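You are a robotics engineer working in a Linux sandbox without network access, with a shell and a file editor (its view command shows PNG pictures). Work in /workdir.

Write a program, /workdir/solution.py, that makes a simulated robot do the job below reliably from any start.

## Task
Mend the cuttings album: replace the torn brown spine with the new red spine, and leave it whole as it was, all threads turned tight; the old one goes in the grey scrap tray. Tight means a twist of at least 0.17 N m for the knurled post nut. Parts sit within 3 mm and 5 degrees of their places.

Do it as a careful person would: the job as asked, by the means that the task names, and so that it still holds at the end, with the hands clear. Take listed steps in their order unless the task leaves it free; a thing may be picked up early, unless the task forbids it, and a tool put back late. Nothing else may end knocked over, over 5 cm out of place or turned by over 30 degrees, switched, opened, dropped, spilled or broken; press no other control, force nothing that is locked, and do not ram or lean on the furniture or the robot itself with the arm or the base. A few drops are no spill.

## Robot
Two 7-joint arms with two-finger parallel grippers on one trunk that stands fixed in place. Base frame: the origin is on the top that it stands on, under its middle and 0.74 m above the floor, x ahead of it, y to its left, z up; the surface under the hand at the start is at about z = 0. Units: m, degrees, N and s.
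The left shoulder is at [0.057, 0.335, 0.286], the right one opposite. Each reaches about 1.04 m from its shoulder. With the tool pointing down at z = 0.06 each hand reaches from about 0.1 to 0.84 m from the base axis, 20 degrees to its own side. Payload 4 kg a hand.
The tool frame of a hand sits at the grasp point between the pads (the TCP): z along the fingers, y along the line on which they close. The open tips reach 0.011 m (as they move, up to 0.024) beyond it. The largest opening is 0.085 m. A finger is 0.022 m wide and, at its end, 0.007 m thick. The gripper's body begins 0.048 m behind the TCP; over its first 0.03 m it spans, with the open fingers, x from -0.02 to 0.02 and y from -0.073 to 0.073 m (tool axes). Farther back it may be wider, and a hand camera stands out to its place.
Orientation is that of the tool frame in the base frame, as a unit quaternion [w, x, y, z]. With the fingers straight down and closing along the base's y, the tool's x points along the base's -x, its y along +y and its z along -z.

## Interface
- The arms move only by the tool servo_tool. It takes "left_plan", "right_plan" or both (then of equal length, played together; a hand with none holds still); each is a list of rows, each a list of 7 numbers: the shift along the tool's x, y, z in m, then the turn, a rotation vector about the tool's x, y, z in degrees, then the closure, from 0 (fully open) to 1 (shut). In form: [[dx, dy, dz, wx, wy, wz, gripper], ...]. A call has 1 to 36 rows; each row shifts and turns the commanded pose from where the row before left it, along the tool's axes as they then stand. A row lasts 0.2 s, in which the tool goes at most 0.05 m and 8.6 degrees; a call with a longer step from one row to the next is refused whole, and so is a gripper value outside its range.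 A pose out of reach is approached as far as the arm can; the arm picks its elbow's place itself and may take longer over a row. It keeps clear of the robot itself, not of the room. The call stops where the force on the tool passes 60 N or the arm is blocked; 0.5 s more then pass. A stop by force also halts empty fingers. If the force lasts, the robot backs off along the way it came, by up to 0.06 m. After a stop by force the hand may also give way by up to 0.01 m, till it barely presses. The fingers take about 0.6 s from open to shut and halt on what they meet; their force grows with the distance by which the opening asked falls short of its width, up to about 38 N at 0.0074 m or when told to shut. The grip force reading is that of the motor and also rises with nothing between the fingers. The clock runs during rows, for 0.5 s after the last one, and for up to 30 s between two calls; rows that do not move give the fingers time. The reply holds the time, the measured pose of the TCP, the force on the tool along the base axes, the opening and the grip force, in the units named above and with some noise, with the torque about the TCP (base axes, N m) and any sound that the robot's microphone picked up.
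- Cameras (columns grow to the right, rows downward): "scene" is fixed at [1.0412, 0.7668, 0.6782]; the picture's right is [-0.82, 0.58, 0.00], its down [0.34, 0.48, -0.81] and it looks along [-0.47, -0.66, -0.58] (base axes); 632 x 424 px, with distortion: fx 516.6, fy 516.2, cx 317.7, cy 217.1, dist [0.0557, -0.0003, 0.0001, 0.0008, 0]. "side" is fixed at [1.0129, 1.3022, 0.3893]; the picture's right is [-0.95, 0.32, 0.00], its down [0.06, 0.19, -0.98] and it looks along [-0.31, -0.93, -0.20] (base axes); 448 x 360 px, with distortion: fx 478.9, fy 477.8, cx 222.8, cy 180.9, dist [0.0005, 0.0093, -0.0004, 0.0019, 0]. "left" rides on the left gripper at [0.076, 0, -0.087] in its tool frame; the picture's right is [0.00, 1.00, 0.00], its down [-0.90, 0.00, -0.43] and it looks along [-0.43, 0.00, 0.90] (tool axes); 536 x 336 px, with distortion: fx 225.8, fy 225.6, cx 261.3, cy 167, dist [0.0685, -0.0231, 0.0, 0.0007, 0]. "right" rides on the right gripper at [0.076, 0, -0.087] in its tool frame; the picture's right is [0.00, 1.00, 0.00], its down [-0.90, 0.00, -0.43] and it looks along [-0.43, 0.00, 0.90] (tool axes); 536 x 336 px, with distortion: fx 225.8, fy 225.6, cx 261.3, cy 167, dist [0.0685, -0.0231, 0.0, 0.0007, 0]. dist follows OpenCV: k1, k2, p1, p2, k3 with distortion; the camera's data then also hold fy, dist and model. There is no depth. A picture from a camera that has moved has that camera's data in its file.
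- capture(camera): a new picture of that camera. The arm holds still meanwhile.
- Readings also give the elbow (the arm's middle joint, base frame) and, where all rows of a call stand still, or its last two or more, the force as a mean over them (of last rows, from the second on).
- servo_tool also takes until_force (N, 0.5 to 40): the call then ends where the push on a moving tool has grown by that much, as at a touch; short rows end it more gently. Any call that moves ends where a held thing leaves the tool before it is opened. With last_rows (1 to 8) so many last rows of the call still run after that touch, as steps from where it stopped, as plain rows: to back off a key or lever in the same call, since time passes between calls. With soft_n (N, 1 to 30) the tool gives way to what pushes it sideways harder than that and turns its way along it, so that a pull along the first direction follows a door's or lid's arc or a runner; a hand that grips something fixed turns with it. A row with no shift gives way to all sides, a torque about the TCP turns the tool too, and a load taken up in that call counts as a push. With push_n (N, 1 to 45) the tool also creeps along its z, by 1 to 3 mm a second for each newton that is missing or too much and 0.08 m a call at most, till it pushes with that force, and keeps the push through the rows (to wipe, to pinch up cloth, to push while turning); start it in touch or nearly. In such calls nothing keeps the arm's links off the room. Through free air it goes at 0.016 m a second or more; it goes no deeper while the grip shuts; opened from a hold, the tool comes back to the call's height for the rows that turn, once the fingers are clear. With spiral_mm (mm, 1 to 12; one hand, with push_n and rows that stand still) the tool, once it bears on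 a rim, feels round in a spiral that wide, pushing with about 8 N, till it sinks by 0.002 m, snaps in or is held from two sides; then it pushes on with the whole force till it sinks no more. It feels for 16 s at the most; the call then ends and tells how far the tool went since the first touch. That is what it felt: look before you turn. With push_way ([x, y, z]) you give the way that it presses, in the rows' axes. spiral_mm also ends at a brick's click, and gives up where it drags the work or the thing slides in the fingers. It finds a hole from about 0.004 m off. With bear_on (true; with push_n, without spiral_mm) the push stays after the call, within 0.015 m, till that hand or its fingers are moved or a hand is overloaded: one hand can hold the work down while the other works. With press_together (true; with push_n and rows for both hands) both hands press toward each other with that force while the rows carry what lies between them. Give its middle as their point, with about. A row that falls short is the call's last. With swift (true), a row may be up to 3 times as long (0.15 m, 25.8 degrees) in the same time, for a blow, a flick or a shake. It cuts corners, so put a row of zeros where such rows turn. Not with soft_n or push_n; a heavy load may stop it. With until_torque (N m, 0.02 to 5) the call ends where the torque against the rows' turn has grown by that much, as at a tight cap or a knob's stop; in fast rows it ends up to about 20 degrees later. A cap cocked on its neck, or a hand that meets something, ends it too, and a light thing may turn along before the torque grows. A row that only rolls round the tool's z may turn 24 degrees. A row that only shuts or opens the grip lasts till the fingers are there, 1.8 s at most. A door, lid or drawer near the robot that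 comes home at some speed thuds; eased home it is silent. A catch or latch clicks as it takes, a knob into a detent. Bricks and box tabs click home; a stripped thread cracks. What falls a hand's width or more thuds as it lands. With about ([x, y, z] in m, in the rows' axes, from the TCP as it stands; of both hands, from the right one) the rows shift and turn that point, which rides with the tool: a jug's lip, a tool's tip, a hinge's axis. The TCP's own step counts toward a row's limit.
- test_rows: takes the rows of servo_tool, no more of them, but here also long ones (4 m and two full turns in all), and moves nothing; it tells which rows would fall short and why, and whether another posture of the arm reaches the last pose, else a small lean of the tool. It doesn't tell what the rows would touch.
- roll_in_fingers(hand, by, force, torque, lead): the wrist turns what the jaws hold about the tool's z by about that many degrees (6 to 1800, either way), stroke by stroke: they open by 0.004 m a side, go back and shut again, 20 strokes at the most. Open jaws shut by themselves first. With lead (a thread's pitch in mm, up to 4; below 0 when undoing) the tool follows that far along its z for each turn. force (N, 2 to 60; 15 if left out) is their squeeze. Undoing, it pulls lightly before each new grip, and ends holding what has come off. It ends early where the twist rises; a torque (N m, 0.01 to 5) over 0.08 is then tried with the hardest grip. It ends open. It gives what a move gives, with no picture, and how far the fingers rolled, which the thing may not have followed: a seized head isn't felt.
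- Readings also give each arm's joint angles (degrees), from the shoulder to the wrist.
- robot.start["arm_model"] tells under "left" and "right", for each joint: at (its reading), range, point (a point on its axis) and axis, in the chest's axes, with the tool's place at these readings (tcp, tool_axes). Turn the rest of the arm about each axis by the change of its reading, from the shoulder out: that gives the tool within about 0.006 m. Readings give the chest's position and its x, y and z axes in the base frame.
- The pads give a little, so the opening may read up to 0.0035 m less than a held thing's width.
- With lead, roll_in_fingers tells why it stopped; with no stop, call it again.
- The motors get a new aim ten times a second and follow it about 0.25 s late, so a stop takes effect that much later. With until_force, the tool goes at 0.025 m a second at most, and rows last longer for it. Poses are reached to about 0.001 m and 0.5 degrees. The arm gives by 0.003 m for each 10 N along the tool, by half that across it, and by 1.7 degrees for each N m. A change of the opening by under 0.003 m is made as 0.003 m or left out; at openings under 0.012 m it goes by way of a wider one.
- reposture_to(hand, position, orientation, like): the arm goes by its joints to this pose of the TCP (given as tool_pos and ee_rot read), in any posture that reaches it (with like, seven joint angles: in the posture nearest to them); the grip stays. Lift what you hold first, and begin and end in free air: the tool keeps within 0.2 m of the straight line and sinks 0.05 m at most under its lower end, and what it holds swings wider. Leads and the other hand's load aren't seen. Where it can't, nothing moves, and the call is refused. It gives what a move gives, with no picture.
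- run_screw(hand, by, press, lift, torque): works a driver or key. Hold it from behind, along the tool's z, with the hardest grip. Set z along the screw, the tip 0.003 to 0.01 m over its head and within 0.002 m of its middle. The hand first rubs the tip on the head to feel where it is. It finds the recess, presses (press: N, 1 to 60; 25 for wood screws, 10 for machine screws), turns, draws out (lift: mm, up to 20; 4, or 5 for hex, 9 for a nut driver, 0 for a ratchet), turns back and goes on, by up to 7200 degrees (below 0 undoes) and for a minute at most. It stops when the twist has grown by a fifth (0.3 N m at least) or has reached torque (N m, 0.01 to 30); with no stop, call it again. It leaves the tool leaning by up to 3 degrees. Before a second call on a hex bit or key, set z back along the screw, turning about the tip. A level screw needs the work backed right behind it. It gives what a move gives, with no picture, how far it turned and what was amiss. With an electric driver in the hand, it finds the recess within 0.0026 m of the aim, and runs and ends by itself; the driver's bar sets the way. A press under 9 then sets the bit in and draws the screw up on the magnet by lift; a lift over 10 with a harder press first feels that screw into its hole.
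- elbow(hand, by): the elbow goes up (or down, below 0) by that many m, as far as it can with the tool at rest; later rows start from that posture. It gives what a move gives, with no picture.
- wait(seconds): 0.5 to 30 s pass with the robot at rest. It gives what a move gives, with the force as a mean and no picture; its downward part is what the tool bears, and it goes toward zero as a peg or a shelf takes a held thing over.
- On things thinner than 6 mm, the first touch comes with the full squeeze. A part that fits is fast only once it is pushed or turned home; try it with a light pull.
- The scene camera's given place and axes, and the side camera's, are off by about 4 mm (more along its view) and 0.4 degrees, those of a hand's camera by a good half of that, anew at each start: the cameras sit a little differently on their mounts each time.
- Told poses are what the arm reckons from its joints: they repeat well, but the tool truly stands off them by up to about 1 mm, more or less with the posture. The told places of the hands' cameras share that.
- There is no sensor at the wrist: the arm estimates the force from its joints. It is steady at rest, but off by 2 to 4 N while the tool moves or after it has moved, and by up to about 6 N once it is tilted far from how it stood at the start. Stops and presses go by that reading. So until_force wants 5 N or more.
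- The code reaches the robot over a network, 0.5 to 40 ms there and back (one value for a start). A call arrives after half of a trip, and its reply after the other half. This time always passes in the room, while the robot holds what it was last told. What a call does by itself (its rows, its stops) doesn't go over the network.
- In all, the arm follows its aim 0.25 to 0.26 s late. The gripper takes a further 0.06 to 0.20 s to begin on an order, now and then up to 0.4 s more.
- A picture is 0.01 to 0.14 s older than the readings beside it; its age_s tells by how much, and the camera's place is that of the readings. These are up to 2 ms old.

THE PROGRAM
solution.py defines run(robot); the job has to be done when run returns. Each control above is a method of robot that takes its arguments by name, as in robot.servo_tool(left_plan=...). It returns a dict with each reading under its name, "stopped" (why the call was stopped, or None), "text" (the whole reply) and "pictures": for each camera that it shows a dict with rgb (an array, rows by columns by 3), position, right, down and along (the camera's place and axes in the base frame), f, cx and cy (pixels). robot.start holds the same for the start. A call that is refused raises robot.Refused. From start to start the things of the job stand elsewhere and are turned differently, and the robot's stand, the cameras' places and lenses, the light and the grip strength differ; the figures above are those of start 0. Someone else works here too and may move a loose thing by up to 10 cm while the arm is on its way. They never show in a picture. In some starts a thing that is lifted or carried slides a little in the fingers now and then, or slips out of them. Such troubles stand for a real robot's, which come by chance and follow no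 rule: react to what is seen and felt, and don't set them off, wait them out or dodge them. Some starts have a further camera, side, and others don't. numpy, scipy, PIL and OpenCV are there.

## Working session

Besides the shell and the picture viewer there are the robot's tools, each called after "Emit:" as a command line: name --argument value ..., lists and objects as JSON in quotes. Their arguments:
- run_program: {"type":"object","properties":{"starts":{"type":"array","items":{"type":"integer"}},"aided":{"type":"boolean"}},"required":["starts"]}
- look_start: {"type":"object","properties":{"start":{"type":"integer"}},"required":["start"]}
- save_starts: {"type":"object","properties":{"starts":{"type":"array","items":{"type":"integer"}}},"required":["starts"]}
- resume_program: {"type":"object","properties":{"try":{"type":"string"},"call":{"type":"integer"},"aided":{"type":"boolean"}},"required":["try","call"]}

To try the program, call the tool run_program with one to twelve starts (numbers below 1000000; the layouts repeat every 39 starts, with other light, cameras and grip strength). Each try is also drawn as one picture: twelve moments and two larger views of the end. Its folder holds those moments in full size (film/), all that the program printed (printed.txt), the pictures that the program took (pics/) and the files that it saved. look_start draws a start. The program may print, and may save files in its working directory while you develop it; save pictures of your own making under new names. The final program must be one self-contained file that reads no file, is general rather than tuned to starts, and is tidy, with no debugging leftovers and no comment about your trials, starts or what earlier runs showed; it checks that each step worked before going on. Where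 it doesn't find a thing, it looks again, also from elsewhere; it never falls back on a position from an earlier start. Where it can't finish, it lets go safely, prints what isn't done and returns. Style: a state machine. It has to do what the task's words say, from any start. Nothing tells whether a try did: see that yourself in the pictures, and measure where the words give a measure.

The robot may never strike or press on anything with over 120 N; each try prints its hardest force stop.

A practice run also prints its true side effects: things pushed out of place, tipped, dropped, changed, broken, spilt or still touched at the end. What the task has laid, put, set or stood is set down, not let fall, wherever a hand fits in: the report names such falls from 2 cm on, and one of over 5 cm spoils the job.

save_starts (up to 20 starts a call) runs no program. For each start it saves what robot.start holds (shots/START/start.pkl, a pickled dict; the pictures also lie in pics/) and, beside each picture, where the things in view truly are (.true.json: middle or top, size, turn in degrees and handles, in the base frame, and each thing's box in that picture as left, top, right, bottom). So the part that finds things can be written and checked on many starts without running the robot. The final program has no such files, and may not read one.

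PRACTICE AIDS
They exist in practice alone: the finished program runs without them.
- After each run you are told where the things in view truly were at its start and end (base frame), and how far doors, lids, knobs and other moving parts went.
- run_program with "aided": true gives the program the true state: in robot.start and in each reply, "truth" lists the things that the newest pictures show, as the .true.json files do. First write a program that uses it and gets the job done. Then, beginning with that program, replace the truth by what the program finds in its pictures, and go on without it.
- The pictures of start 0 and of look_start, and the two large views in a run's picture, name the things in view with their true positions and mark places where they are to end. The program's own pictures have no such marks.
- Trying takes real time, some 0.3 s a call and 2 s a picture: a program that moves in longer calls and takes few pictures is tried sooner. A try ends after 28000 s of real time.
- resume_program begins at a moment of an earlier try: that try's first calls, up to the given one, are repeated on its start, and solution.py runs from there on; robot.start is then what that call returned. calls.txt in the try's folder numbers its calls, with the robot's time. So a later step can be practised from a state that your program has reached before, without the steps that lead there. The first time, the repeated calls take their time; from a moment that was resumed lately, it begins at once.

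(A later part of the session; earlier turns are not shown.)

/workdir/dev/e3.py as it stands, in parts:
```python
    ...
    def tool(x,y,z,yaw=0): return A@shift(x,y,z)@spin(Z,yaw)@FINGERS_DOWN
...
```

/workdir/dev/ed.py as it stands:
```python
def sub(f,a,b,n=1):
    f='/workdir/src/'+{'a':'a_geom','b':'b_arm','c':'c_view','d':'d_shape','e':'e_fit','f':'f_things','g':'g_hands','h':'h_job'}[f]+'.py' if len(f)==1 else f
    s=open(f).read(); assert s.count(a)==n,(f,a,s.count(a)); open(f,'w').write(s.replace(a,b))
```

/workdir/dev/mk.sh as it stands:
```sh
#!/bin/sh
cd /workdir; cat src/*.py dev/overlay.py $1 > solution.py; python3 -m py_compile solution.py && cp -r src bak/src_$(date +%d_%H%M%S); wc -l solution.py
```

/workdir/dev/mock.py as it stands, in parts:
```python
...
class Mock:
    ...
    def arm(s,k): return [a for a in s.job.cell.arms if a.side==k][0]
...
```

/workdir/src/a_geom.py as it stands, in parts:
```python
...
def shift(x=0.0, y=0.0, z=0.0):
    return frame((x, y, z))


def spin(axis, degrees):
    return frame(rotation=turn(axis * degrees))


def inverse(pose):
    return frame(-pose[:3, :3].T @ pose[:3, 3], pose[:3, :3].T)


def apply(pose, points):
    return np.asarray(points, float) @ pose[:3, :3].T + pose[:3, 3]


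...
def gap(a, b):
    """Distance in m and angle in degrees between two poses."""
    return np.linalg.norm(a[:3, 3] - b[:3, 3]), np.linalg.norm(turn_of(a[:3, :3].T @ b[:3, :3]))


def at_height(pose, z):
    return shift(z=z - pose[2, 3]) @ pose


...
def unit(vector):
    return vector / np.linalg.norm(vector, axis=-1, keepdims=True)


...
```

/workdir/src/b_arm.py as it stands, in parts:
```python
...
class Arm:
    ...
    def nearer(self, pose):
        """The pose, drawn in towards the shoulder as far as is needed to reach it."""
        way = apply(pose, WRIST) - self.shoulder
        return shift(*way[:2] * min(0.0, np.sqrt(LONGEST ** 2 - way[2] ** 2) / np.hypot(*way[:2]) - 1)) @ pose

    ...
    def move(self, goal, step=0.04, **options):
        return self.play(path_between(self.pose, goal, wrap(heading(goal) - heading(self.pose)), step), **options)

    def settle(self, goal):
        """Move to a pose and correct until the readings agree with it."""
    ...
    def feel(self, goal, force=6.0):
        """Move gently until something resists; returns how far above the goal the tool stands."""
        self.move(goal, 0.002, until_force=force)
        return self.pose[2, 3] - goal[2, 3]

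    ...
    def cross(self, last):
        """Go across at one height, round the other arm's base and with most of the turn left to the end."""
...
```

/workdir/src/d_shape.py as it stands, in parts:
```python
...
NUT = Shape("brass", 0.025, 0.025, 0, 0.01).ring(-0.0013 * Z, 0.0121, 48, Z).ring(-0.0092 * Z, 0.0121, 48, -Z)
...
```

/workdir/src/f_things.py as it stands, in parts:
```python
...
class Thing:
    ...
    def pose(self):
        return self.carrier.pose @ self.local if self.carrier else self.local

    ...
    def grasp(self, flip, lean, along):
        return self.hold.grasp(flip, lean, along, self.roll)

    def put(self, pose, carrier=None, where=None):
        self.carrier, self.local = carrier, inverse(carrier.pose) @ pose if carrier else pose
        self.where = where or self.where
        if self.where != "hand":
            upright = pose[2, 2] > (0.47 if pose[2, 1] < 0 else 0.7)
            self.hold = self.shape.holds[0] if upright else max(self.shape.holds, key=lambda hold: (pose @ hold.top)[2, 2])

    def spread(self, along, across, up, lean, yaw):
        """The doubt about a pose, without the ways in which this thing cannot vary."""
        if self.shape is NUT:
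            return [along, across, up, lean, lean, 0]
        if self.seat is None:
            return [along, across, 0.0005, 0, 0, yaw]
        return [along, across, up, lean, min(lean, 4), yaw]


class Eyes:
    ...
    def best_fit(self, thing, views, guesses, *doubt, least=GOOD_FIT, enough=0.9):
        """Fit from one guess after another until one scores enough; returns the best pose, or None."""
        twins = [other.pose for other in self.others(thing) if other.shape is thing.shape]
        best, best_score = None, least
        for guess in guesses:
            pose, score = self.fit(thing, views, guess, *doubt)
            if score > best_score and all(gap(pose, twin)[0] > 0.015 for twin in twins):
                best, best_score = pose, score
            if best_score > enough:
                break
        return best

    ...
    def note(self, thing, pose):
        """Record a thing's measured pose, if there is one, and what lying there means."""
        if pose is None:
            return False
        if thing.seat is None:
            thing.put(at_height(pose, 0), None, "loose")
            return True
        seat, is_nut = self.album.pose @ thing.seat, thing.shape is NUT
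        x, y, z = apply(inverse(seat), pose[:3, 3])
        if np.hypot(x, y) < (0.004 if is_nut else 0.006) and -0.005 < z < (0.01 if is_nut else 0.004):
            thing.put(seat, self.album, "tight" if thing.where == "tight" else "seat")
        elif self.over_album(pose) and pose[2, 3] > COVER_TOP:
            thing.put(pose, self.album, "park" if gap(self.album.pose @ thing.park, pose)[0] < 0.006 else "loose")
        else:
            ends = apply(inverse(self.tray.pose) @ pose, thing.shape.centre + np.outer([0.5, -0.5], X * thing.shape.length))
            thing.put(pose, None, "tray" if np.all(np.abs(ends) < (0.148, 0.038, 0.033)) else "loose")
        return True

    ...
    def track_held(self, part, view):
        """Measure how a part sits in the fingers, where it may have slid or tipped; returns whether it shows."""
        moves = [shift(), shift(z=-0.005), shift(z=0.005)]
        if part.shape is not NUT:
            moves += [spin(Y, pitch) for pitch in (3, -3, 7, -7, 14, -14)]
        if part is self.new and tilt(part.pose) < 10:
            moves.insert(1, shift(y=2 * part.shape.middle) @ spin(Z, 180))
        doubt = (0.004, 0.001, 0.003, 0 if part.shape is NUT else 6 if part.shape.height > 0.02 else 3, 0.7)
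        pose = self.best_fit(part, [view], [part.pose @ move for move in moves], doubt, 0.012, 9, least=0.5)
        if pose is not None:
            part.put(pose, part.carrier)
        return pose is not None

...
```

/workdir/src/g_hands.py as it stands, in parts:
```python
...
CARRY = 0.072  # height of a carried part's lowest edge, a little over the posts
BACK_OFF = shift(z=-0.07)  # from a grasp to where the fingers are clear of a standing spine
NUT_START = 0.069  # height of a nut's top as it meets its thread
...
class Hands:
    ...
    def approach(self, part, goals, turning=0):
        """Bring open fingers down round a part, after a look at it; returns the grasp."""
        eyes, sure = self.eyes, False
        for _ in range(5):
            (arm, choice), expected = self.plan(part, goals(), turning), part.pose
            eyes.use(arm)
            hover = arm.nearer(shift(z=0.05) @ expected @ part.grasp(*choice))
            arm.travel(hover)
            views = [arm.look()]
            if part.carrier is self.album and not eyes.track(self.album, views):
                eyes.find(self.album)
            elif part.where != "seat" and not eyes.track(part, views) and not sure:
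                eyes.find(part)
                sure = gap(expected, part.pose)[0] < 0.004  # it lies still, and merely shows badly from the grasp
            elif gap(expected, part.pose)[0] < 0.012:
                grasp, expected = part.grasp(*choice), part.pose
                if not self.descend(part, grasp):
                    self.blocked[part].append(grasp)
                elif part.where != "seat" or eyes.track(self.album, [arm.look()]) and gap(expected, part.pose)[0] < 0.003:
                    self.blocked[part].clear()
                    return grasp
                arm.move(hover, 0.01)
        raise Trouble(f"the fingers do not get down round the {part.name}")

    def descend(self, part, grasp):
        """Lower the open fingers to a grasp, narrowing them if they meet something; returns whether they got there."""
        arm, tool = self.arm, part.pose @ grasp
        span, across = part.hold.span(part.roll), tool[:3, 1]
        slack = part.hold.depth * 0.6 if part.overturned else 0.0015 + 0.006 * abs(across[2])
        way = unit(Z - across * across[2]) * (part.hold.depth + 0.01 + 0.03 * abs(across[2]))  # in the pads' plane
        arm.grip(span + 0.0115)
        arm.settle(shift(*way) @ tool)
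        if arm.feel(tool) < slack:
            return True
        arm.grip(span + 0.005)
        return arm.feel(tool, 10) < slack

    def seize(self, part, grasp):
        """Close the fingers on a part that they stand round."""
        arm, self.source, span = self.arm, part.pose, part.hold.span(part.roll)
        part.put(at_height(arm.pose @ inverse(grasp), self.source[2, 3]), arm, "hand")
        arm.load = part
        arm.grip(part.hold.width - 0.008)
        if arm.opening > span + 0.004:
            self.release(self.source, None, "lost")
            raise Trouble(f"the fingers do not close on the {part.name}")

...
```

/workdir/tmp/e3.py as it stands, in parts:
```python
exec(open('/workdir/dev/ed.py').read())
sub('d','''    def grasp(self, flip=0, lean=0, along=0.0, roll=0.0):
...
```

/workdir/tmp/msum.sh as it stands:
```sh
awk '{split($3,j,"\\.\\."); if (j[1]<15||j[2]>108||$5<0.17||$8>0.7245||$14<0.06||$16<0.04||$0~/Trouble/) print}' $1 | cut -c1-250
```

```bash
cd /workdir; cat > tmp/e1.py <<'EOF'
exec(open('dev/ed.py').read())
sub('f','''            return [along, across, up, lean, lean, 0]''','''            return [along, across, min(up, 0.003), min(lean, 3), min(lean, 3), 0]''')
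sub('f','''            if score > best_score and all(gap(pose, twin)[0] > 0.015 for twin in twins):
                best, best_score = pose, score
            if best_score > enough:
                break
        return best''','''            if score > least and all(gap(pose, twin)[0] > 0.015 for twin in twins):
                best, least = pose, score + 0.02
                if score > enough:
                    break
        return best''')
sub('f','''        best, best_score = None, least
''','''        best = None
''')
sub('f','''        seat, is_nut = self.album.pose @ thing.seat, thing.shape is NUT
''','''        pose = shift(z=max(0.0, -0.001 - apply(pose, thing.shape.points)[:, 2].min())) @ pose  # not into the table
        seat, is_nut = self.album.pose @ thing.seat, thing.shape is NUT
''')
sub('f','''        moves = [shift(), shift(z=-0.005), shift(z=0.005)]
        if part.shape is not NUT:
            moves += [spin(Y, pitch) for pitch in (3, -3, 7, -7, 14, -14)]
''','''        moves, doubt = [shift(), shift(z=-0.005), shift(z=0.005)], (0.001, 0.001, 0.001, 0, 0)
        if part.shape is not NUT:
            moves += [spin(Y, pitch) for pitch in (3, -3, 7, -7, 14, -14)]
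            doubt = (0.004, 0.001, 0.003, 6 if part.shape.height > 0.02 else 3, 0.7)
''')
sub('f','''        doubt = (0.004, 0.001, 0.003, 0 if part.shape is NUT else 6 if part.shape.height > 0.02 else 3, 0.7)
''','')
sub('g','''        part.put(at_height(arm.pose @ inverse(grasp), self.source[2, 3]), arm, "hand")
''','''        squared, along = arm.pose @ inverse(grasp), unit(np.cross(arm.pose[:3, 1], Z))
        lag = (self.source - squared)[:3, 3]  # the pads centre and square the part, but move it neither along nor up
        part.put(shift(*along * (along @ lag) + Z * lag[2]) @ squared, arm, "hand")
''')
sub('g','''            hover = arm.nearer(shift(z=0.05) @ expected @ part.grasp(*choice))
''','''            tool = expected @ part.grasp(*choice)
            hover = arm.nearer(at_height(tool, max(tool[2, 3] + 0.05, HOVER)))
''')
sub('g','''        arm.settle(shift(*way) @ tool)
        if arm.feel(tool) < slack:''','''        if arm.move(shift(*way) @ tool, 0.005, until_force=12):
            return False
        arm.settle(shift(*way) @ tool)
        if arm.feel(tool) < slack:''')
sub('g','''BACK_OFF = shift''','''HOVER = 0.095  # tool height at which the finger tips clear the whole album
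BACK_OFF = shift''')
EOF
python3 tmp/e1.py; python3 dev/mock.py > tmp/mock.out 2>&1; tail -45 tmp/mock.out | cut -c1-220; echo; sh tmp/msum.sh tmp/mock.out
```

```text
0 J6 49..102 oth 0.21 t878 long 0.724 short 0.430 tw 115 base 0.30 leaf 0.14 ham 0.06 wall 0.17 nut:l nut:l bar:l str:l bro:l+6 red:l str:l bar:l nut:l nut:l 
1 J6 46..95 oth 0.30 t882 long 0.710 short 0.430 tw 160 base 0.30 leaf 0.11 ham 0.04 wall 0.21 nut:l nut:l bar:l str:l bro:r red:l str:l bar:l nut:l nut:l 
2 J6 26..102 oth 0.19 t926 long 0.724 short 0.430 tw 174 base 0.30 leaf 0.09 ham 0.04 wall 0.14 nut:l nut:l bar:l str:l bro:r red:ld18 red:l str:l bar:l nut:l nut:l {'twist': 'SURVEY'}
3 J6 42..102 oth 0.27 t934 long 0.724 short 0.348 tw 115 base 0.29 leaf 0.06 ham 0.07 wall 0.20 REPOSTURE nut:l nut:r bar:r str:r bro:r red:ld11 red:r str:r bar:r nut:r nut:r 
4 J6 23..102 oth 0.19 t925 long 0.724 short 0.424 tw 131 base 0.30 leaf 0.05 ham 0.03 wall 0.17 nut:l nut:l bar:l str:l bro:r red:ld18 red:l str:l bar:l nut:l nut:l 
5 J6 42..102 oth 0.25 t878 long 0.724 short 0.380 tw 146 base 0.30 leaf 0.06 ham 0.09 wall 0.12 nut:l nut:l bar:l str:l bro:l red:l str:l bar:l nut:l nut:l 
6 J6 41..102 oth 0.23 t893 long 0.724 short 0.367 tw 146 base 0.30 leaf 0.05 ham 0.07 wall 0.17 nut:l nut:l bar:l str:l bro:r red:l str:l bar:l nut:l nut:l 
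7 J6 45..92 oth 0.29 t888 long 0.650 short 0.430 tw 161 base 0.30 leaf 0.08 ham 0.09 wall 0.25 nut:l nut:l bar:l str:l bro:r red:l str:l bar:l nut:l nut:l {'twist': 'SURVEY'}
8 J6 48..101 oth 0.30 t894 long 0.724 short 0.430 tw 166 base 0.30 leaf 0.12 ham 0.07 wall 0.24 nut:l nut:l bar:l str:l bro:r red:l str:l bar:l nut:l nut:l {'twist': 'SURVEY'}
9 J6 24..102 oth 0.21 t927 long 0.724 short 0.427 tw 115 base 0.30 leaf 0.09 ham 0.04 wall 0.17 nut:l nut:l bar:l str:l bro:r red:ld18 red:l str:l bar:l nut:l nut:l 
10 J6 44..98 oth 0.22 t881 long 0.724 short 0.403 tw 146 base 0.30 leaf 0.05 ham 0.06 wall 0.17 nut:l nut:l bar:l str:l bro:l red:l str:l bar:l nut:l nut:l 
11 J6 36..102 oth 0.30 t954 long 0.724 short 0.430 tw 122 base 0.30 leaf 0.17 ham 0.06 wall 0.25 nut:l nut:r bar:l str:l bro:r-12 red:ld18 red:l str:l bar:l nut:l nut:r 
12 J6 46..102 oth 0.21 t885 long 0.724 short 0.430 tw 161 base 0.30 leaf 0.10 ham 0.06 wall 0.17 nut:l nut:l bar:l str:l bro:l+6 red:l str:l bar:l nut:l nut:l {'twist': 'SURVEY'}
13 J6 46..99 oth 0.30 t890 long 0.724 short 0.430 tw 152 base 0.30 leaf 0.09 ham 0.07 wall 0.24 nut:l nut:l bar:l str:l bro:r red:l str:l bar:l nut:l nut:l 
14 J6 30..102 oth 0.25 t936 long 0.724 short 0.414 tw 119 base 0.30 leaf 0.08 ham 0.05 wall 0.21 nut:l nut:r bar:r str:r bro:r red:ld20 red:l str:l bar:l nut:l nut:r 
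15 J6 45..90 oth 0.23 t892 long 0.638 short 0.430 tw 119 base 0.30 leaf 0.07 ham 0.06 wall 0.20 nut:l nut:l bar:l str:l bro:r red:l str:l bar:l nut:l nut:l 
16 J6 28..102 oth 0.30 t925 long 0.724 short 0.430 tw 115 base 0.30 leaf 0.11 ham 0.06 wall 0.17 nut:l nut:l bar:l str:l bro:r red:ld18 red:l str:l bar:l nut:l nut:l 
17 J6 29..102 oth 0.29 t923 long 0.724 short 0.430 tw 115 base 0.30 leaf 0.07 ham 0.30 wall 0.30 nut:l nut:l bar:l str:l bro:r red:ld18 red:l str:l bar:l nut:l nut:l 
18 J6 30..102 oth 0.30 t944 long 0.724 short 0.431 tw 120 base 0.30 leaf 0.16 ham 0.06 wall 0.24 nut:l nut:r bar:r str:r bro:r red:ld18 red:r str:r bar:r nut:r nut:r 
19 J6 41..99 oth 0.22 t878 long 0.713 short 0.343 tw 115 base 0.27 leaf 0.03 ham 0.08 wall 0.12 nut:l nut:l bar:l str:l bro:l red:l str:l bar:l nut:l nut:l 
20 J6 47..96 oth 0.28 t884 long 0.722 short 0.430 tw 151 base 0.30 leaf 0.13 ham 0.07 wall 0.20 nut:l nut:l bar:l str:l bro:r red:l str:l bar:l nut:l nut:l 
21 J6 38..96 oth 0.30 t887 long 0.722 short 0.419 tw 160 base 0.30 leaf 0.05 ham 0.06 wall 0.23 nut:l nut:l bar:l str:l bro:r red:l str:l bar:l nut:l nut:l {'twist': 'SURVEY'}
22 J6 44..107 oth 0.29 t898 long 0.724 short 0.313 tw 128 base 0.07 leaf 0.04 ham 0.30 wall 0.30 nut:r nut:r bar:r str:r bro:l-6 red:r-6@2 str:r bar:r nut:r nut:r 
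23 J6 18..102 oth 0.27 t950 long 0.724 short 0.323 tw 132 base 0.30 leaf 0.02 ham 0.30 wall 0.20 nut:r nut:r bar:r str:r bro:r red:ld20 red:r str:r bar:r nut:r nut:r {'eaflet': 'FIT_SPINE'}
24 J6 46..102 oth 0.24 t875 long 0.724 short 0.430 tw 150 base 0.30 leaf 0.09 ham 0.06 wall 0.17 nut:l nut:l bar:l str:l bro:l+6 red:l str:l bar:l nut:l nut:l 
25 J6 39..102 oth 0.29 t898 long 0.724 short 0.313 tw 125 base 0.09 leaf 0.05 ham 0.30 wall 0.30 REPOSTURE nut:r nut:r bar:r str:r bro:l red:r str:r bar:r nut:r nut:r 
26 J6 51..102 oth 0.22 t881 long 0.724 short 0.431 tw 151 base 0.30 leaf 0.09 ham 0.08 wall 0.17 nut:l nut:l bar:l str:l bro:l red:l str:l bar:l nut:l nut:l 
27 J6 45..103 oth 0.23 t887 long 0.724 short 0.430 tw 120 base 0.30 leaf 0.07 ham 0.08 wall 0.17 nut:l nut:l bar:l str:l bro:r red:l str:l bar:l nut:l nut:l 
28 J6 46..102 oth 0.20 t878 long 0.724 short 0.430 tw 115 base 0.30 leaf 0.09 ham 0.05 wall 0.17 nut:l nut:l bar:l str:l bro:l red:l str:l bar:l nut:l nut:l 
29 J6 23..93 oth 0.25 t926 long 0.663 short 0.377 tw 115 base 0.30 leaf 0.07 ham 0.03 wall 0.19 nut:l nut:l bar:l str:l bro:r red:ld18 red:l str:l bar:l nut:l nut:l 
30 J6 47..102 oth 0.30 t904 long 0.724 short 0.430 tw 123 base 0.30 leaf 0.05 ham 0.30 wall 0.25 nut:l nut:r bar:r str:r bro:r red:l+6 str:r bar:r nut:r nut:r 
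31 J6 32..102 oth 0.27 t937 long 0.724 short 0.426 tw 115 base 0.30 leaf 0.09 ham 0.05 wall 0.21 nut:l nut:r bar:r str:r bro:r red:ld20 red:r str:r bar:r nut:r nut:r 
32 J6 46..103 oth 0.30 t916 long 0.724 short 0.428 tw 117 base 0.30 leaf 0.10 ham 0.04 wall 0.23 nut:l nut:r bar:l str:l bro:r-6 red:l str:l bar:l nut:l nut:r 
33 J6 24..97 oth 0.27 t919 long 0.695 short 0.395 tw 166 base 0.30 leaf 0.11 ham 0.04 wall 0.21 nut:l nut:l bar:l str:l bro:r red:ld20 red:l str:l bar:l nut:l nut:l {'twist': 'SURVEY'}
34 J6 32..100 oth 0.30 t918 long 0.719 short 0.430 tw 120 base 0.30 leaf 0.10 ham 0.07 wall 0.22 nut:l nut:l bar:l str:l bro:r red:ld20 red:l str:l bar:l nut:l nut:l 
35 J6 40..90 oth 0.23 t893 long 0.635 short 0.424 tw 115 base 0.30 leaf 0.05 ham 0.04 wall 0.20 nut:l nut:l bar:l str:l bro:r red:l str:l bar:l nut:l nut:l 
36 J6 22..100 oth 0.28 t899 long 0.720 short 0.295 tw 115 base 0.30 leaf 0.10 ham 0.30 wall 0.30 nut:l nut:l bar:l str:l bro:r red:l str:l bar:l nut:l nut:l 
37 J6 48..102 oth 0.30 t906 long 0.724 short 0.430 tw 167 base 0.30 leaf 0.12 ham 0.08 wall 0.22 nut:l nut:r bar:r str:r bro:r red:l str:l bar:l nut:l nut:r {'twist': 'SURVEY'}
38 J6 45..102 oth 0.29 t903 long 0.724 short 0.412 tw 169 base 0.30 leaf 0.09 ham 0.05 wall 0.23 nut:l nut:r bar:r str:r bro:r red:l str:l bar:l nut:l nut:r {'twist': 'SURVEY'}

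19 J6 41..99 oth 0.22 t878 long 0.713 short 0.343 tw 115 base 0.27 leaf 0.03 ham 0.08 wall 0.12 nut:l nut:l bar:l str:l bro:l red:l str:l bar:l nut:l nut:l 
23 J6 18..102 oth 0.27 t950 long 0.724 short 0.323 tw 132 base 0.30 leaf 0.02 ham 0.30 wall 0.20 nut:r nut:r bar:r str:r bro:r red:ld20 red:r str:r bar:r nut:r nut:r {'eaflet': 'FIT_SPINE'}
```

```bash
cd /workdir; sh dev/mk.sh
```

```text
1559 solution.py
```

Emit:
run_program --starts '[178,181,174,179,175,167,186,188,158,159,170,192]' --aided true

```text
start 178: the program ran to its end; ended at 1226 s after 530 calls; force stops 0; side effects: none; picture: runs/028_start178/film.png
truly, at the start (base frame, m): green album block middle [0.316, 0.125, 0.03], turned -166.0 degrees; new red spine middle [-0.046, 0.223, 0.023], turned -172.0 degrees; packing strip middle [0.3, 0.189, 0.043], turned -166.0 degrees; brass clamp bar middle [0.3, 0.189, 0.05], turned -166.0 degrees; knurled post nut middle [0.372, 0.208, 0.059], turned -166.0 degrees; knurled post nut middle [0.227, 0.171, 0.059], turned -166.0 degrees; torn brown spine middle [0.299, 0.191, 0.023], turned -166.0 degrees; grey scrap tray top [0.676, 0.177, 0.004], turned -179.0 degrees; album leaflet middle [0.406, -0.171, 0.133], turned -165.0 degrees
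truly, at the end (base frame, m): green album block middle [0.316, 0.124, 0.03], turned -166.0 degrees; new red spine middle [0.299, 0.19, 0.023], turned -165.0 degrees; packing strip middle [0.3, 0.187, 0.043], turned -165.0 degrees; brass clamp bar middle [0.299, 0.188, 0.05], turned -165.0 degrees; knurled post nut middle [0.373, 0.207, 0.059], turned 73.0 degrees; knurled post nut middle [0.227, 0.169, 0.059], turned 56.0 degrees; torn brown spine middle [0.677, 0.181, 0.008], turned -180.0 degrees; grey scrap tray top [0.676, 0.177, 0.004], turned -179.0 degrees; album leaflet middle [0.406, -0.171, 0.133], turned -165.0 degrees
1226 The album is mended.

start 181: the program ran to its end; ended at 1274 s after 536 calls; force stops 0; side effects: none; picture: runs/028_start181/film.png
truly, at the start (base frame, m): green album block middle [0.317, 0.139, 0.03], turned 164.0 degrees; new red spine middle [0.009, 0.143, 0.026], turned 160.0 degrees; packing strip middle [0.335, 0.202, 0.043], turned 164.0 degrees; brass clamp bar middle [0.335, 0.202, 0.05], turned 164.0 degrees; knurled post nut middle [0.407, 0.182, 0.059], turned 164.0 degrees; knurled post nut middle [0.263, 0.223, 0.059], turned 164.0 degrees; torn brown spine middle [0.336, 0.204, 0.023], turned 164.0 degrees; grey scrap tray top [0.69, 0.194, 0.004], turned 165.0 degrees; album leaflet middle [0.427, -0.173, 0.133], turned 168.0 degrees
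truly, at the end (base frame, m): green album block middle [0.318, 0.14, 0.03], turned 164.0 degrees; new red spine middle [0.337, 0.205, 0.023], turned 164.0 degrees; packing strip middle [0.336, 0.203, 0.043], turned 164.0 degrees; brass clamp bar middle [0.336, 0.203, 0.05], turned 164.0 degrees; knurled post nut middle [0.408, 0.183, 0.059], turned 42.0 degrees; knurled post nut middle [0.264, 0.224, 0.059], turned 44.0 degrees; torn brown spine middle [0.691, 0.2, 0.008], turned 164.0 degrees; grey scrap tray top [0.69, 0.194, 0.004], turned 165.0 degrees; album leaflet middle [0.427, -0.173, 0.133], turned 168.0 degrees
1274 The album is mended.

start 174: the program ran to its end; ended at 1287 s after 554 calls; force stops 0; side effects: none; picture: runs/028_start174/film.png
truly, at the start (base frame, m): green album block middle [0.603, -0.101, 0.03], turned 99.0 degrees; new red spine middle [0.577, 0.204, 0.004], turned 101.0 degrees; packing strip middle [0.668, -0.091, 0.043], turned 99.0 degrees; brass clamp bar middle [0.668, -0.091, 0.05], turned 99.0 degrees; knurled post nut middle [0.68, -0.165, 0.059], turned 99.0 degrees; knurled post nut middle [0.657, -0.017, 0.059], turned 99.0 degrees; torn brown spine middle [0.67, -0.091, 0.023], turned 99.0 degrees; grey scrap tray top [0.52, -0.394, 0.004], turned 90.0 degrees; spine rest middle [0.464, 0.208, 0.018], turned 97.0 degrees; album leaflet middle [0.202, 0.016, 0.133], turned 86.0 degrees; grey scrap tray middle [0.52, -0.394, 0.015], turned 90.0 degrees; small yellow t-shirt middle [0.302, -0.603, 0.043], its own corners (two of the hem, then the upper outer ends) [[0.365, -0.615, 0.007], [0.286, -0.627, 0.007], [0.279, -0.535, 0.026], [0.357, -0.66, 0.006]], the middle of its top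 edge [0.211, -0.549, 0.006], 15% lying open; small linen hamper middle [0.305, -0.602, 0.045], turned 90.0 degrees; red patch lead middle [0.394, 0.4, 0.003]; red patch plug middle [0.281, 0.383, 0.007], turned 90.0 degrees; red patch plug middle [0.281, 0.417, 0.007], turned 90.0 degrees
truly, at the end (base frame, m): green album block middle [0.603, -0.102, 0.03], turned 98.0 degrees; new red spine middle [0.67, -0.092, 0.023], turned 98.0 degrees; packing strip middle [0.669, -0.093, 0.043], turned 98.0 degrees; brass clamp bar middle [0.668, -0.092, 0.05], turned 98.0 degrees; knurled post nut middle [0.68, -0.167, 0.059], turned -38.0 degrees; knurled post nut middle [0.658, -0.018, 0.059], turned -16.0 degrees; torn brown spine middle [0.527, -0.393, 0.008], turned 90.0 degrees; grey scrap tray top [0.52, -0.394, 0.004], turned 90.0 degrees; white patch lead middle [0.394, 0.46, 0.003]; white patch plug middle [0.281, 0.478, 0.007], turned 90.0 degrees; white patch plug middle [0.281, 0.444, 0.007], turned 90.0 degrees; red patch plug middle [0.281, 0.417, 0.007], turned 90.0 degrees; red patch lead middle [0.394, 0.4, 0.003]; red patch plug middle [0.281, 0.383, 0.007], turned 90.0 degrees; album leaflet middle [0.202, 0.016, 0.133], turned 86.0 degrees; grey scrap tray middle [0.52, -0.394, 0.015], turned 90.0 degrees
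1287 The album is mended.

start 179: the program ran to its end; ended at 1349 s after 590 calls; force stops 0; side effects: none; picture: runs/028_start179/film.png
truly, at the start (base frame, m): green album block middle [0.621, -0.099, 0.03], turned 83.0 degrees; new red spine middle [0.479, 0.249, 0.007], turned 104.0 degrees; packing strip middle [0.687, -0.106, 0.043], turned 83.0 degrees; brass clamp bar middle [0.687, -0.106, 0.05], turned 83.0 degrees; knurled post nut middle [0.678, -0.181, 0.059], turned 83.0 degrees; knurled post nut middle [0.695, -0.032, 0.059], turned 83.0 degrees; torn brown spine middle [0.688, -0.106, 0.023], turned 83.0 degrees; grey scrap tray top [0.508, -0.429, 0.004], turned 80.0 degrees; grey scrap tray middle [0.508, -0.429, 0.015], turned 80.0 degrees; album leaflet middle [0.26, -0.01, 0.133], turned 71.0 degrees; spine rest middle [0.52, 0.238, 0.018], turned 104.0 degrees; small yellow t-shirt middle [0.302, -0.603, 0.043], its own corners (two of the hem, then the upper outer ends) [[0.365, -0.615, 0.007], [0.286, -0.627, 0.007], [0.279, -0.535, 0.026], [0.357, -0.66, 0.006]], the middle of its top edge [0.211, -0.549, 0.006], 15% lying open
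truly, at the end (base frame, m): green album block middle [0.622, -0.099, 0.03], turned 83.0 degrees; new red spine middle [0.689, -0.107, 0.023], turned 83.0 degrees; packing strip middle [0.688, -0.107, 0.043], turned 83.0 degrees; brass clamp bar middle [0.688, -0.107, 0.05], turned 83.0 degrees; knurled post nut middle [0.679, -0.182, 0.059], turned -39.0 degrees; knurled post nut middle [0.697, -0.033, 0.059], turned -32.0 degrees; torn brown spine middle [0.512, -0.431, 0.008], turned 80.0 degrees; grey scrap tray top [0.508, -0.429, 0.004], turned 80.0 degrees; white patch lead middle [0.394, 0.46, 0.003]; white patch plug middle [0.281, 0.478, 0.007], turned 90.0 degrees; white patch plug middle [0.281, 0.444, 0.007], turned 90.0 degrees; red patch plug middle [0.281, 0.417, 0.007], turned 90.0 degrees; red patch lead middle [0.394, 0.4, 0.003]; red patch plug middle [0.281, 0.383, 0.007], turned 90.0 degrees; album leaflet middle [0.259, -0.01, 0.133], turned 71.0 degrees; grey scrap tray middle [0.508, -0.429, 0.015], turned 80.0 degrees
1349 The album is mended.

start 175: the program ran to its end; ended at 1188 s after 482 calls; force stops 0; side effects: none; picture: runs/028_start175/film.png
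truly, at the start (base frame, m): green album block middle [0.427, 0.178, 0.03], turned 79.0 degrees; new red spine middle [0.42, 0.493, 0.026], turned 91.0 degrees; packing strip middle [0.491, 0.166, 0.043], turned 79.0 degrees; brass clamp bar middle [0.491, 0.166, 0.05], turned 79.0 degrees; knurled post nut middle [0.478, 0.092, 0.059], turned 79.0 degrees; knurled post nut middle [0.505, 0.239, 0.059], turned 79.0 degrees; torn brown spine middle [0.493, 0.165, 0.023], turned 79.0 degrees; grey scrap tray top [0.507, -0.151, 0.004], turned 85.0 degrees; grey scrap tray middle [0.507, -0.151, 0.015], turned 85.0 degrees; spine rest middle [0.418, 0.493, 0.018], turned 91.0 degrees; album leaflet middle [0.187, 0.032, 0.133], turned 85.0 degrees; red patch lead middle [0.344, 0.65, 0.003]; small yellow t-shirt middle [0.252, -0.353, 0.043], its own corners (two of the hem, then the upper outer ends) [[0.315, -0.365, 0.007], [0.236, -0.378, 0.007], [0.228, -0.285, 0.026], [0.307, -0.41, 0.006]], the middle of its top edge [0.161, -0.299, 0.006], 15% lying open; small linen hamper middle [0.255, -0.352, 0.045], turned 90.0 degrees
truly, at the end (base frame, m): green album block middle [0.427, 0.177, 0.03], turned 79.0 degrees; new red spine middle [0.494, 0.165, 0.023], turned 79.0 degrees; packing strip middle [0.492, 0.164, 0.043], turned 79.0 degrees; brass clamp bar middle [0.491, 0.164, 0.05], turned 79.0 degrees; knurled post nut middle [0.478, 0.091, 0.059], turned 95.0 degrees; knurled post nut middle [0.506, 0.238, 0.059], turned -56.0 degrees; torn brown spine middle [0.516, -0.152, 0.008], turned 85.0 degrees; grey scrap tray top [0.507, -0.151, 0.004], turned 85.0 degrees; small yellow t-shirt middle [0.252, -0.353, 0.043], its own corners (two of the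 hem, then the upper outer ends) [[0.315, -0.365, 0.007], [0.236, -0.378, 0.007], [0.228, -0.285, 0.026], [0.307, -0.41, 0.006]], the middle of its top edge [0.161, -0.299, 0.006], 15% lying open; small linen hamper middle [0.255, -0.352, 0.045], turned 90.0 degrees; spine rest middle [0.418, 0.493, 0.018], turned 91.0 degrees; red patch lead middle [0.344, 0.65, 0.003]; red patch plug middle [0.231, 0.633, 0.007], turned 90.0 degrees; red patch plug middle [0.231, 0.667, 0.007], turned 90.0 degrees; white patch lead middle [0.344, 0.71, 0.003]; white patch plug middle [0.231, 0.694, 0.007], turned 90.0 degrees
truly, parts that move: blue mailer front wall turns from 90 (shut) to 0 (open) degrees: 0 at the start, 0 to 0 on the way, 0 at the end
1188 The album is mended.

start 167: the program ran to its end; ended at 1323 s after 566 calls; force stops 0; side effects: none; picture: runs/028_start167/film.png
truly, at the start (base frame, m): green album block middle [0.62, 0.037, 0.03], turned 97.0 degrees; new red spine middle [0.57, 0.321, 0.004], turned -72.0 degrees; packing strip middle [0.686, 0.045, 0.043], turned 97.0 degrees; brass clamp bar middle [0.686, 0.045, 0.05], turned 97.0 degrees; knurled post nut middle [0.695, -0.029, 0.059], turned 97.0 degrees; knurled post nut middle [0.676, 0.12, 0.059], turned 97.0 degrees; torn brown spine middle [0.687, 0.045, 0.023], turned 97.0 degrees; grey scrap tray top [0.541, -0.278, 0.004], turned 73.0 degrees; grey scrap tray middle [0.541, -0.278, 0.015], turned 73.0 degrees; spine rest middle [0.471, 0.311, 0.018], turned 89.0 degrees; album leaflet middle [0.204, -0.016, 0.133], turned 79.0 degrees; small yellow t-shirt middle [0.302, -0.503, 0.043], its own corners (two of the hem, then the upper outer ends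) [[0.365, -0.515, 0.007], [0.286, -0.527, 0.007], [0.279, -0.435, 0.026], [0.357, -0.56, 0.006]], the middle of its top edge [0.211, -0.449, 0.006], 15% lying open; small linen hamper middle [0.305, -0.502, 0.045], turned 90.0 degrees; red patch lead middle [0.394, 0.5, 0.003]; red patch plug middle [0.281, 0.483, 0.007], turned 90.0 degrees
truly, at the end (base frame, m): green album block middle [0.619, 0.037, 0.03], turned 97.0 degrees; new red spine middle [0.687, 0.044, 0.023], turned 97.0 degrees; packing strip middle [0.685, 0.045, 0.043], turned 97.0 degrees; brass clamp bar middle [0.684, 0.045, 0.05], turned 97.0 degrees; knurled post nut middle [0.694, -0.03, 0.059], turned -26.0 degrees; knurled post nut middle [0.676, 0.119, 0.059], turned -37.0 degrees; torn brown spine middle [0.547, -0.28, 0.008], turned 74.0 degrees; grey scrap tray top [0.541, -0.278, 0.004], turned 73.0 degrees; red patch lead middle [0.394, 0.5, 0.003]; red patch plug middle [0.281, 0.483, 0.007], turned 90.0 degrees; red patch plug middle [0.281, 0.517, 0.007], turned 90.0 degrees; white patch plug middle [0.281, 0.544, 0.007], turned 90.0 degrees; white patch lead middle [0.394, 0.56, 0.003]; small yellow t-shirt middle [0.302, -0.503, 0.043], its own corners (two of the hem, then the upper outer ends) [[0.365, -0.515, 0.007], [0.286, -0.527, 0.007], [0.279, -0.435, 0.026], [0.357, -0.56, 0.006]], the middle of its top edge [0.211, -0.449, 0.006], 15% lying open; small linen hamper middle [0.305, -0.502, 0.045], turned 90.0 degrees; album leaflet middle [0.204, -0.016, 0.133], turned 79.0 degrees
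1323 The album is mended.

start 186: the program ran to its end; ended at 1262 s after 583 calls; force stops 0; side effects: none; picture: runs/028_start186/film.png
truly, at the start (base frame, m): green album block middle [0.594, -0.071, 0.03], turned 105.0 degrees; new red spine middle [0.566, 0.226, 0.023], turned 48.0 degrees; packing strip middle [0.658, -0.054, 0.043], turned 105.0 degrees; brass clamp bar middle [0.658, -0.054, 0.05], turned 105.0 degrees; knurled post nut middle [0.678, -0.126, 0.059], turned 105.0 degrees; knurled post nut middle [0.638, 0.019, 0.059], turned 105.0 degrees; torn brown spine middle [0.66, -0.053, 0.023], turned 105.0 degrees; grey scrap tray top [0.516, -0.383, 0.004], turned 93.0 degrees; grey scrap tray middle [0.516, -0.383, 0.015], turned 93.0 degrees; spine rest middle [0.516, 0.223, 0.018], turned 67.0 degrees; album leaflet middle [0.259, -0.019, 0.133], turned 72.0 degrees; small yellow t-shirt middle [0.302, -0.603, 0.043], its own corners (two of the hem, then the upper outer ends) [[0.365, -0.615, 0.007], [0.286, -0.627, 0.007], [0.279, -0.535, 0.026], [0.357, -0.66, 0.006]], the middle of its top edge [0.211, -0.549, 0.006], 15% lying open; small linen hamper middle [0.305, -0.602, 0.045], turned 90.0 degrees
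truly, at the end (base frame, m): green album block middle [0.593, -0.073, 0.03], turned 105.0 degrees; new red spine middle [0.659, -0.056, 0.023], turned 105.0 degrees; packing strip middle [0.657, -0.056, 0.043], turned 105.0 degrees; brass clamp bar middle [0.657, -0.057, 0.05], turned 105.0 degrees; knurled post nut middle [0.676, -0.129, 0.059], turned -30.0 degrees; knurled post nut middle [0.638, 0.016, 0.059], turned -16.0 degrees; torn brown spine middle [0.522, -0.383, 0.008], turned 94.0 degrees; grey scrap tray top [0.516, -0.383, 0.004], turned 93.0 degrees; white patch lead middle [0.394, 0.46, 0.003]; white patch plug middle [0.281, 0.478, 0.007], turned 90.0 degrees; white patch plug middle [0.281, 0.444, 0.007], turned 90.0 degrees; red patch plug middle [0.281, 0.417, 0.007], turned 90.0 degrees; red patch lead middle [0.394, 0.4, 0.003]; red patch plug middle [0.281, 0.383, 0.007], turned 90.0 degrees; album leaflet middle [0.259, -0.019, 0.133], turned 72.0 degrees; grey scrap tray middle [0.516, -0.383, 0.015], turned 93.0 degrees
1262 The album is mended.

start 188: the program ran to its end; ended at 1294 s after 526 calls; force stops 0; side effects: none; picture: runs/028_start188/film.png
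truly, at the start (base frame, m): green album block middle [0.613, 0.039, 0.03], turned 91.0 degrees; new red spine middle [0.506, 0.313, 0.026], turned 97.0 degrees; packing strip middle [0.679, 0.04, 0.043], turned 91.0 degrees; brass clamp bar middle [0.679, 0.04, 0.05], turned 91.0 degrees; knurled post nut middle [0.68, -0.035, 0.059], turned 91.0 degrees; knurled post nut middle [0.678, 0.115, 0.059], turned 91.0 degrees; torn brown spine middle [0.681, 0.04, 0.023], turned 91.0 degrees; grey scrap tray top [0.496, -0.304, 0.004], turned 91.0 degrees; spine rest middle [0.504, 0.313, 0.018], turned 97.0 degrees; album leaflet middle [0.193, -0.033, 0.133], turned 100.0 degrees; grey scrap tray middle [0.496, -0.304, 0.015], turned 91.0 degrees; small yellow t-shirt middle [0.302, -0.503, 0.043], its own corners (two of the hem, then the upper outer ends) [[0.364, -0.515, 0.007], [0.285, -0.528, 0.007], [0.278, -0.435, 0.026], [0.357, -0.56, 0.006]], the middle of its top edge [0.211, -0.449, 0.006], 15% lying open; small linen hamper middle [0.305, -0.502, 0.045], turned 90.0 degrees; red patch lead middle [0.394, 0.499, 0.003]
truly, at the end (base frame, m): green album block middle [0.614, 0.038, 0.03], turned 91.0 degrees; new red spine middle [0.682, 0.038, 0.023], turned 91.0 degrees; packing strip middle [0.68, 0.038, 0.043], turned 91.0 degrees; brass clamp bar middle [0.68, 0.038, 0.05], turned 91.0 degrees; knurled post nut middle [0.68, -0.037, 0.059], turned -46.0 degrees; knurled post nut middle [0.679, 0.113, 0.059], turned -29.0 degrees; torn brown spine middle [0.501, -0.305, 0.008], turned 92.0 degrees; grey scrap tray top [0.496, -0.304, 0.004], turned 91.0 degrees; red patch lead middle [0.394, 0.499, 0.003]; red patch plug middle [0.281, 0.483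, 0.007], turned 90.0 degrees; red patch plug middle [0.281, 0.517, 0.007], turned 90.0 degrees; white patch plug middle [0.281, 0.544, 0.007], turned 90.0 degrees; white patch lead middle [0.394, 0.56, 0.003]; white patch plug middle [0.281, 0.578, 0.007], turned 90.0 degrees; small yellow t-shirt middle [0.302, -0.503, 0.043], its own corners (two of the hem, then the upper outer ends) [[0.364, -0.515, 0.007], [0.285, -0.528, 0.007], [0.278, -0.435, 0.026], [0.357, -0.56, 0.006]], the middle of its top edge [0.211, -0.449, 0.006], 15% lying open; album leaflet middle [0.193, -0.033, 0.133], turned 100.0 degrees
1294 The album is mended.

start 158: the program ran to its end; ended at 1249 s after 547 calls; force stops 0; side effects: none; picture: runs/028_start158/film.png
truly, at the start (base frame, m): green album block middle [0.527, 0.115, 0.03], turned 56.0 degrees; new red spine middle [0.594, 0.467, 0.004], turned -89.0 degrees; packing strip middle [0.581, 0.078, 0.043], turned 56.0 degrees; brass clamp bar middle [0.581, 0.078, 0.05], turned 56.0 degrees; knurled post nut middle [0.539, 0.016, 0.059], turned 56.0 degrees; knurled post nut middle [0.624, 0.14, 0.059], turned 56.0 degrees; torn brown spine middle [0.583, 0.077, 0.023], turned 56.0 degrees; grey scrap tray top [0.506, -0.212, 0.004], turned 82.0 degrees; grey scrap tray middle [0.506, -0.212, 0.015], turned 82.0 degrees; small yellow t-shirt middle [0.302, -0.403, 0.043], its own corners (two of the hem, then the upper outer ends) [[0.364, -0.415, 0.007], [0.285, -0.428, 0.007], [0.278, -0.335, 0.026], [0.357, -0.46, 0.006]], the middle of its top edge [0.211, -0.349, 0.006], 15% lying open; small linen hamper middle [0.305, -0.402, 0.045], turned 90.0 degrees; spine rest middle [0.461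, 0.407, 0.018], turned 78.0 degrees; album leaflet middle [0.242, 0.228, 0.133], turned 84.0 degrees; red patch lead middle [0.394, 0.599, 0.003]
truly, at the end (base frame, m): green album block middle [0.527, 0.115, 0.03], turned 56.0 degrees; new red spine middle [0.583, 0.078, 0.023], turned 56.0 degrees; packing strip middle [0.582, 0.079, 0.043], turned 56.0 degrees; brass clamp bar middle [0.582, 0.079, 0.05], turned 56.0 degrees; knurled post nut middle [0.539, 0.016, 0.059], turned -61.0 degrees; knurled post nut middle [0.624, 0.14, 0.059], turned -66.0 degrees; torn brown spine middle [0.514, -0.213, 0.008], turned 82.0 degrees; grey scrap tray top [0.506, -0.212, 0.004], turned 82.0 degrees; small yellow t-shirt middle [0.302, -0.403, 0.043], its own corners (two of the hem, then the upper outer ends) [[0.364, -0.415, 0.007], [0.285, -0.428, 0.007], [0.278, -0.335, 0.026], [0.357, -0.46, 0.006]], the middle of its top edge [0.211, -0.349, 0.006], 15% lying open; small linen hamper middle [0.305, -0.402, 0.045], turned 90.0 degrees; red patch plug middle [0.281, 0.583, 0.007], turned 90.0 degrees; red patch lead middle [0.394, 0.599, 0.003]; spine rest middle [0.461, 0.407, 0.018], turned 78.0 degrees; red patch plug middle [0.281, 0.617, 0.007], turned 90.0 degrees; white patch plug middle [0.281, 0.644, 0.007], turned 90.0 degrees; white patch lead middle [0.394, 0.66, 0.003]
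1249 The album is mended.

start 159: the program ran to its end; ended at 1352 s after 553 calls; force stops 0; side effects: none; picture: runs/028_start159/film.png
truly, at the start (base frame, m): green album block middle [0.586, -0.083, 0.03], turned 102.0 degrees; new red spine middle [0.415, 0.238, 0.007], turned -74.0 degrees; packing strip middle [0.651, -0.069, 0.043], turned 102.0 degrees; brass clamp bar middle [0.651, -0.069, 0.05], turned 102.0 degrees; knurled post nut middle [0.667, -0.142, 0.059], turned 102.0 degrees; knurled post nut middle [0.635, 0.005, 0.059], turned 102.0 degrees; torn brown spine middle [0.652, -0.068, 0.023], turned 102.0 degrees; grey scrap tray top [0.551, -0.429, 0.004], turned 94.0 degrees; grey scrap tray middle [0.551, -0.429, 0.015], turned 94.0 degrees; spine rest middle [0.491, 0.224, 0.018], turned 92.0 degrees; album leaflet middle [0.242, -0.019, 0.133], turned 103.0 degrees; small yellow t-shirt middle [0.302, -0.603, 0.043], its own corners (two of the hem, then the upper outer ends) [[0.365, -0.615, 0.007], [0.286, -0.627, 0.007], [0.279, -0.535, 0.026], [0.357, -0.66, 0.006]], the middle of its top edge [0.211, -0.549, 0.006], 15% lying open; small linen hamper middle [0.305, -0.602, 0.045], turned 90.0 degrees; red patch lead middle [0.394, 0.4, 0.003]; red patch plug middle [0.281, 0.383, 0.007], turned 90.0 degrees; red patch plug middle [0.281, 0.417, 0.007], turned 90.0 degrees
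truly, at the end (base frame, m): green album block middle [0.587, -0.084, 0.03], turned 102.0 degrees; new red spine middle [0.654, -0.071, 0.023], turned 102.0 degrees; packing strip middle [0.652, -0.071, 0.043], turned 101.0 degrees; brass clamp bar middle [0.652, -0.071, 0.05], turned 102.0 degrees; knurled post nut middle [0.667, -0.144, 0.059], turned -55.0 degrees; knurled post nut middle [0.637, 0.003, 0.059], turned -17.0 degrees; torn brown spine middle [0.554, -0.429, 0.008], turned 94.0 degrees; grey scrap tray top [0.551, -0.429, 0.004], turned 94.0 degrees; white patch lead middle [0.394, 0.46, 0.003]; white patch plug middle [0.281, 0.478, 0.007], turned 90.0 degrees; white patch plug middle [0.281, 0.444, 0.007], turned 90.0 degrees; red patch plug middle [0.281, 0.417, 0.007], turned 90.0 degrees; red patch lead middle [0.394, 0.4, 0.003]; red patch plug middle [0.281, 0.383, 0.007], turned 90.0 degrees; album leaflet middle [0.242, -0.019, 0.133], turned 103.0 degrees; small yellow t-shirt middle [0.302, -0.603, 0.043], its own corners (two of the hem, then the upper outer ends) [[0.365, -0.615, 0.007], [0.286, -0.627, 0.007], [0.279, -0.535, 0.026], [0.357, -0.66, 0.006]], the middle of its top edge [0.211, -0.549, 0.006], 15% lying open
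1352 The album is mended.

start 170: the program ran to its end; ended at 1245 s after 542 calls; force stops 0; side effects: none; picture: runs/028_start170/film.png
truly, at the start (base frame, m): green album block middle [0.496, -0.093, 0.03], turned 73.0 degrees; new red spine middle [0.565, 0.264, 0.007], turned -97.0 degrees; packing strip middle [0.559, -0.112, 0.043], turned 73.0 degrees; brass clamp bar middle [0.559, -0.112, 0.05], turned 73.0 degrees; knurled post nut middle [0.537, -0.184, 0.059], turned 73.0 degrees; knurled post nut middle [0.581, -0.04, 0.059], turned 73.0 degrees; torn brown spine middle [0.561, -0.113, 0.023], turned 73.0 degrees; grey scrap tray top [0.498, -0.415, 0.004], turned 95.0 degrees; grey scrap tray middle [0.498, -0.415, 0.015], turned 95.0 degrees; spine rest middle [0.509, 0.198, 0.018], turned 85.0 degrees; small yellow t-shirt middle [0.302, -0.603, 0.043], its own corners (two of the hem, then the upper outer ends) [[0.365, -0.615, 0.007], [0.286, -0.627, 0.007], [0.279, -0.535, 0.026], [0.357, -0.66, 0.006]], the middle of its top edge [0.211, -0.549, 0.006], 15% lying open; small linen hamper middle [0.305, -0.602, 0.045], turned 90.0 degrees; album leaflet middle [0.19, 0.01, 0.133], turned 99.0 degrees
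truly, at the end (base frame, m): green album block middle [0.495, -0.094, 0.03], turned 73.0 degrees; new red spine middle [0.56, -0.114, 0.023], turned 73.0 degrees; packing strip middle [0.558, -0.113, 0.043], turned 73.0 degrees; brass clamp bar middle [0.558, -0.113, 0.05], turned 73.0 degrees; knurled post nut middle [0.536, -0.185, 0.059], turned -64.0 degrees; knurled post nut middle [0.58, -0.041, 0.059], turned -45.0 degrees; torn brown spine middle [0.506, -0.415, 0.008], turned 96.0 degrees; grey scrap tray top [0.498, -0.415, 0.004], turned 95.0 degrees; white patch lead middle [0.394, 0.46, 0.003]; white patch plug middle [0.281, 0.478, 0.007], turned 90.0 degrees; white patch plug middle [0.281, 0.444, 0.007], turned 90.0 degrees; red patch plug middle [0.281, 0.417, 0.007], turned 90.0 degrees; red patch lead middle [0.394, 0.4, 0.003]; red patch plug middle [0.281, 0.383, 0.007], turned 90.0 degrees; album leaflet middle [0.19, 0.01, 0.133], turned 99.0 degrees; grey scrap tray middle [0.498, -0.415, 0.015], turned 95.0 degrees
1245 The album is mended.

start 192: the program ran to its end; ended at 1310 s after 609 calls; force stops 0; side effects: none; picture: runs/028_start192/film.png
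truly, at the start (base frame, m): green album block middle [0.547, -0.004, 0.03], turned 82.0 degrees; new red spine middle [0.433, 0.348, 0.022], turned -99.0 degrees; packing strip middle [0.612, -0.013, 0.043], turned 82.0 degrees; brass clamp bar middle [0.612, -0.013, 0.05], turned 82.0 degrees; knurled post nut middle [0.601, -0.087, 0.059], turned 82.0 degrees; knurled post nut middle [0.623, 0.061, 0.059], turned 82.0 degrees; torn brown spine middle [0.614, -0.013, 0.023], turned 82.0 degrees; grey scrap tray top [0.501, -0.325, 0.004], turned 93.0 degrees; grey scrap tray middle [0.501, -0.325, 0.015], turned 93.0 degrees; spine rest middle [0.46, 0.347, 0.018], turned 79.0 degrees; album leaflet middle [0.182, -0.026, 0.133], turned 87.0 degrees; small yellow t-shirt middle [0.252, -0.503, 0.043], its own corners (two of the hem, then the upper outer ends) [[0.315, -0.515, 0.007], [0.236, -0.528, 0.007], [0.229, -0.435, 0.026], [0.307, -0.56, 0.006]], the middle of its top edge [0.161, -0.449, 0.006], 15% lying open; small linen hamper middle [0.255, -0.502, 0.045], turned 90.0 degrees
truly, at the end (base frame, m): green album block middle [0.473, 0.032, 0.03], turned 54.0 degrees; new red spine middle [0.527, -0.009, 0.023], turned 54.0 degrees; packing strip middle [0.526, -0.007, 0.043], turned 54.0 degrees; brass clamp bar middle [0.526, -0.007, 0.05], turned 54.0 degrees; knurled post nut middle [0.481, -0.068, 0.059], turned -80.0 degrees; knurled post nut middle [0.57, 0.053, 0.059], turned -67.0 degrees; torn brown spine middle [0.506, -0.327, 0.008], turned 92.0 degrees; grey scrap tray top [0.501, -0.325, 0.004], turned 93.0 degrees; red patch lead middle [0.344, 0.5, 0.003]; white patch lead middle [0.344, 0.56, 0.003]; red patch plug middle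 [0.231, 0.517, 0.007], turned 90.0 degrees; red patch plug middle [0.231, 0.483, 0.007], turned 90.0 degrees; white patch plug middle [0.231, 0.544, 0.007], turned 90.0 degrees; white patch plug middle [0.231, 0.578, 0.007], turned 90.0 degrees; small yellow t-shirt middle [0.252, -0.503, 0.043], its own corners (two of the hem, then the upper outer ends) [[0.315, -0.515, 0.007], [0.236, -0.528, 0.007], [0.229, -0.435, 0.026], [0.307, -0.56, 0.006]], the middle of its top edge [0.161, -0.449, 0.006], 15% lying open; spine rest middle [0.46, 0.347, 0.018], turned 79.0 degrees
truly, parts that move: blue mailer right front ear turns from 90 (shut) to 0 (open) degrees: -0 at the start, -0 to -0 on the way, -0 at the end
1034 Trouble while turning the post nuts tight: the post nut cannot be lined up with the album.
1310 The album is mended.
```

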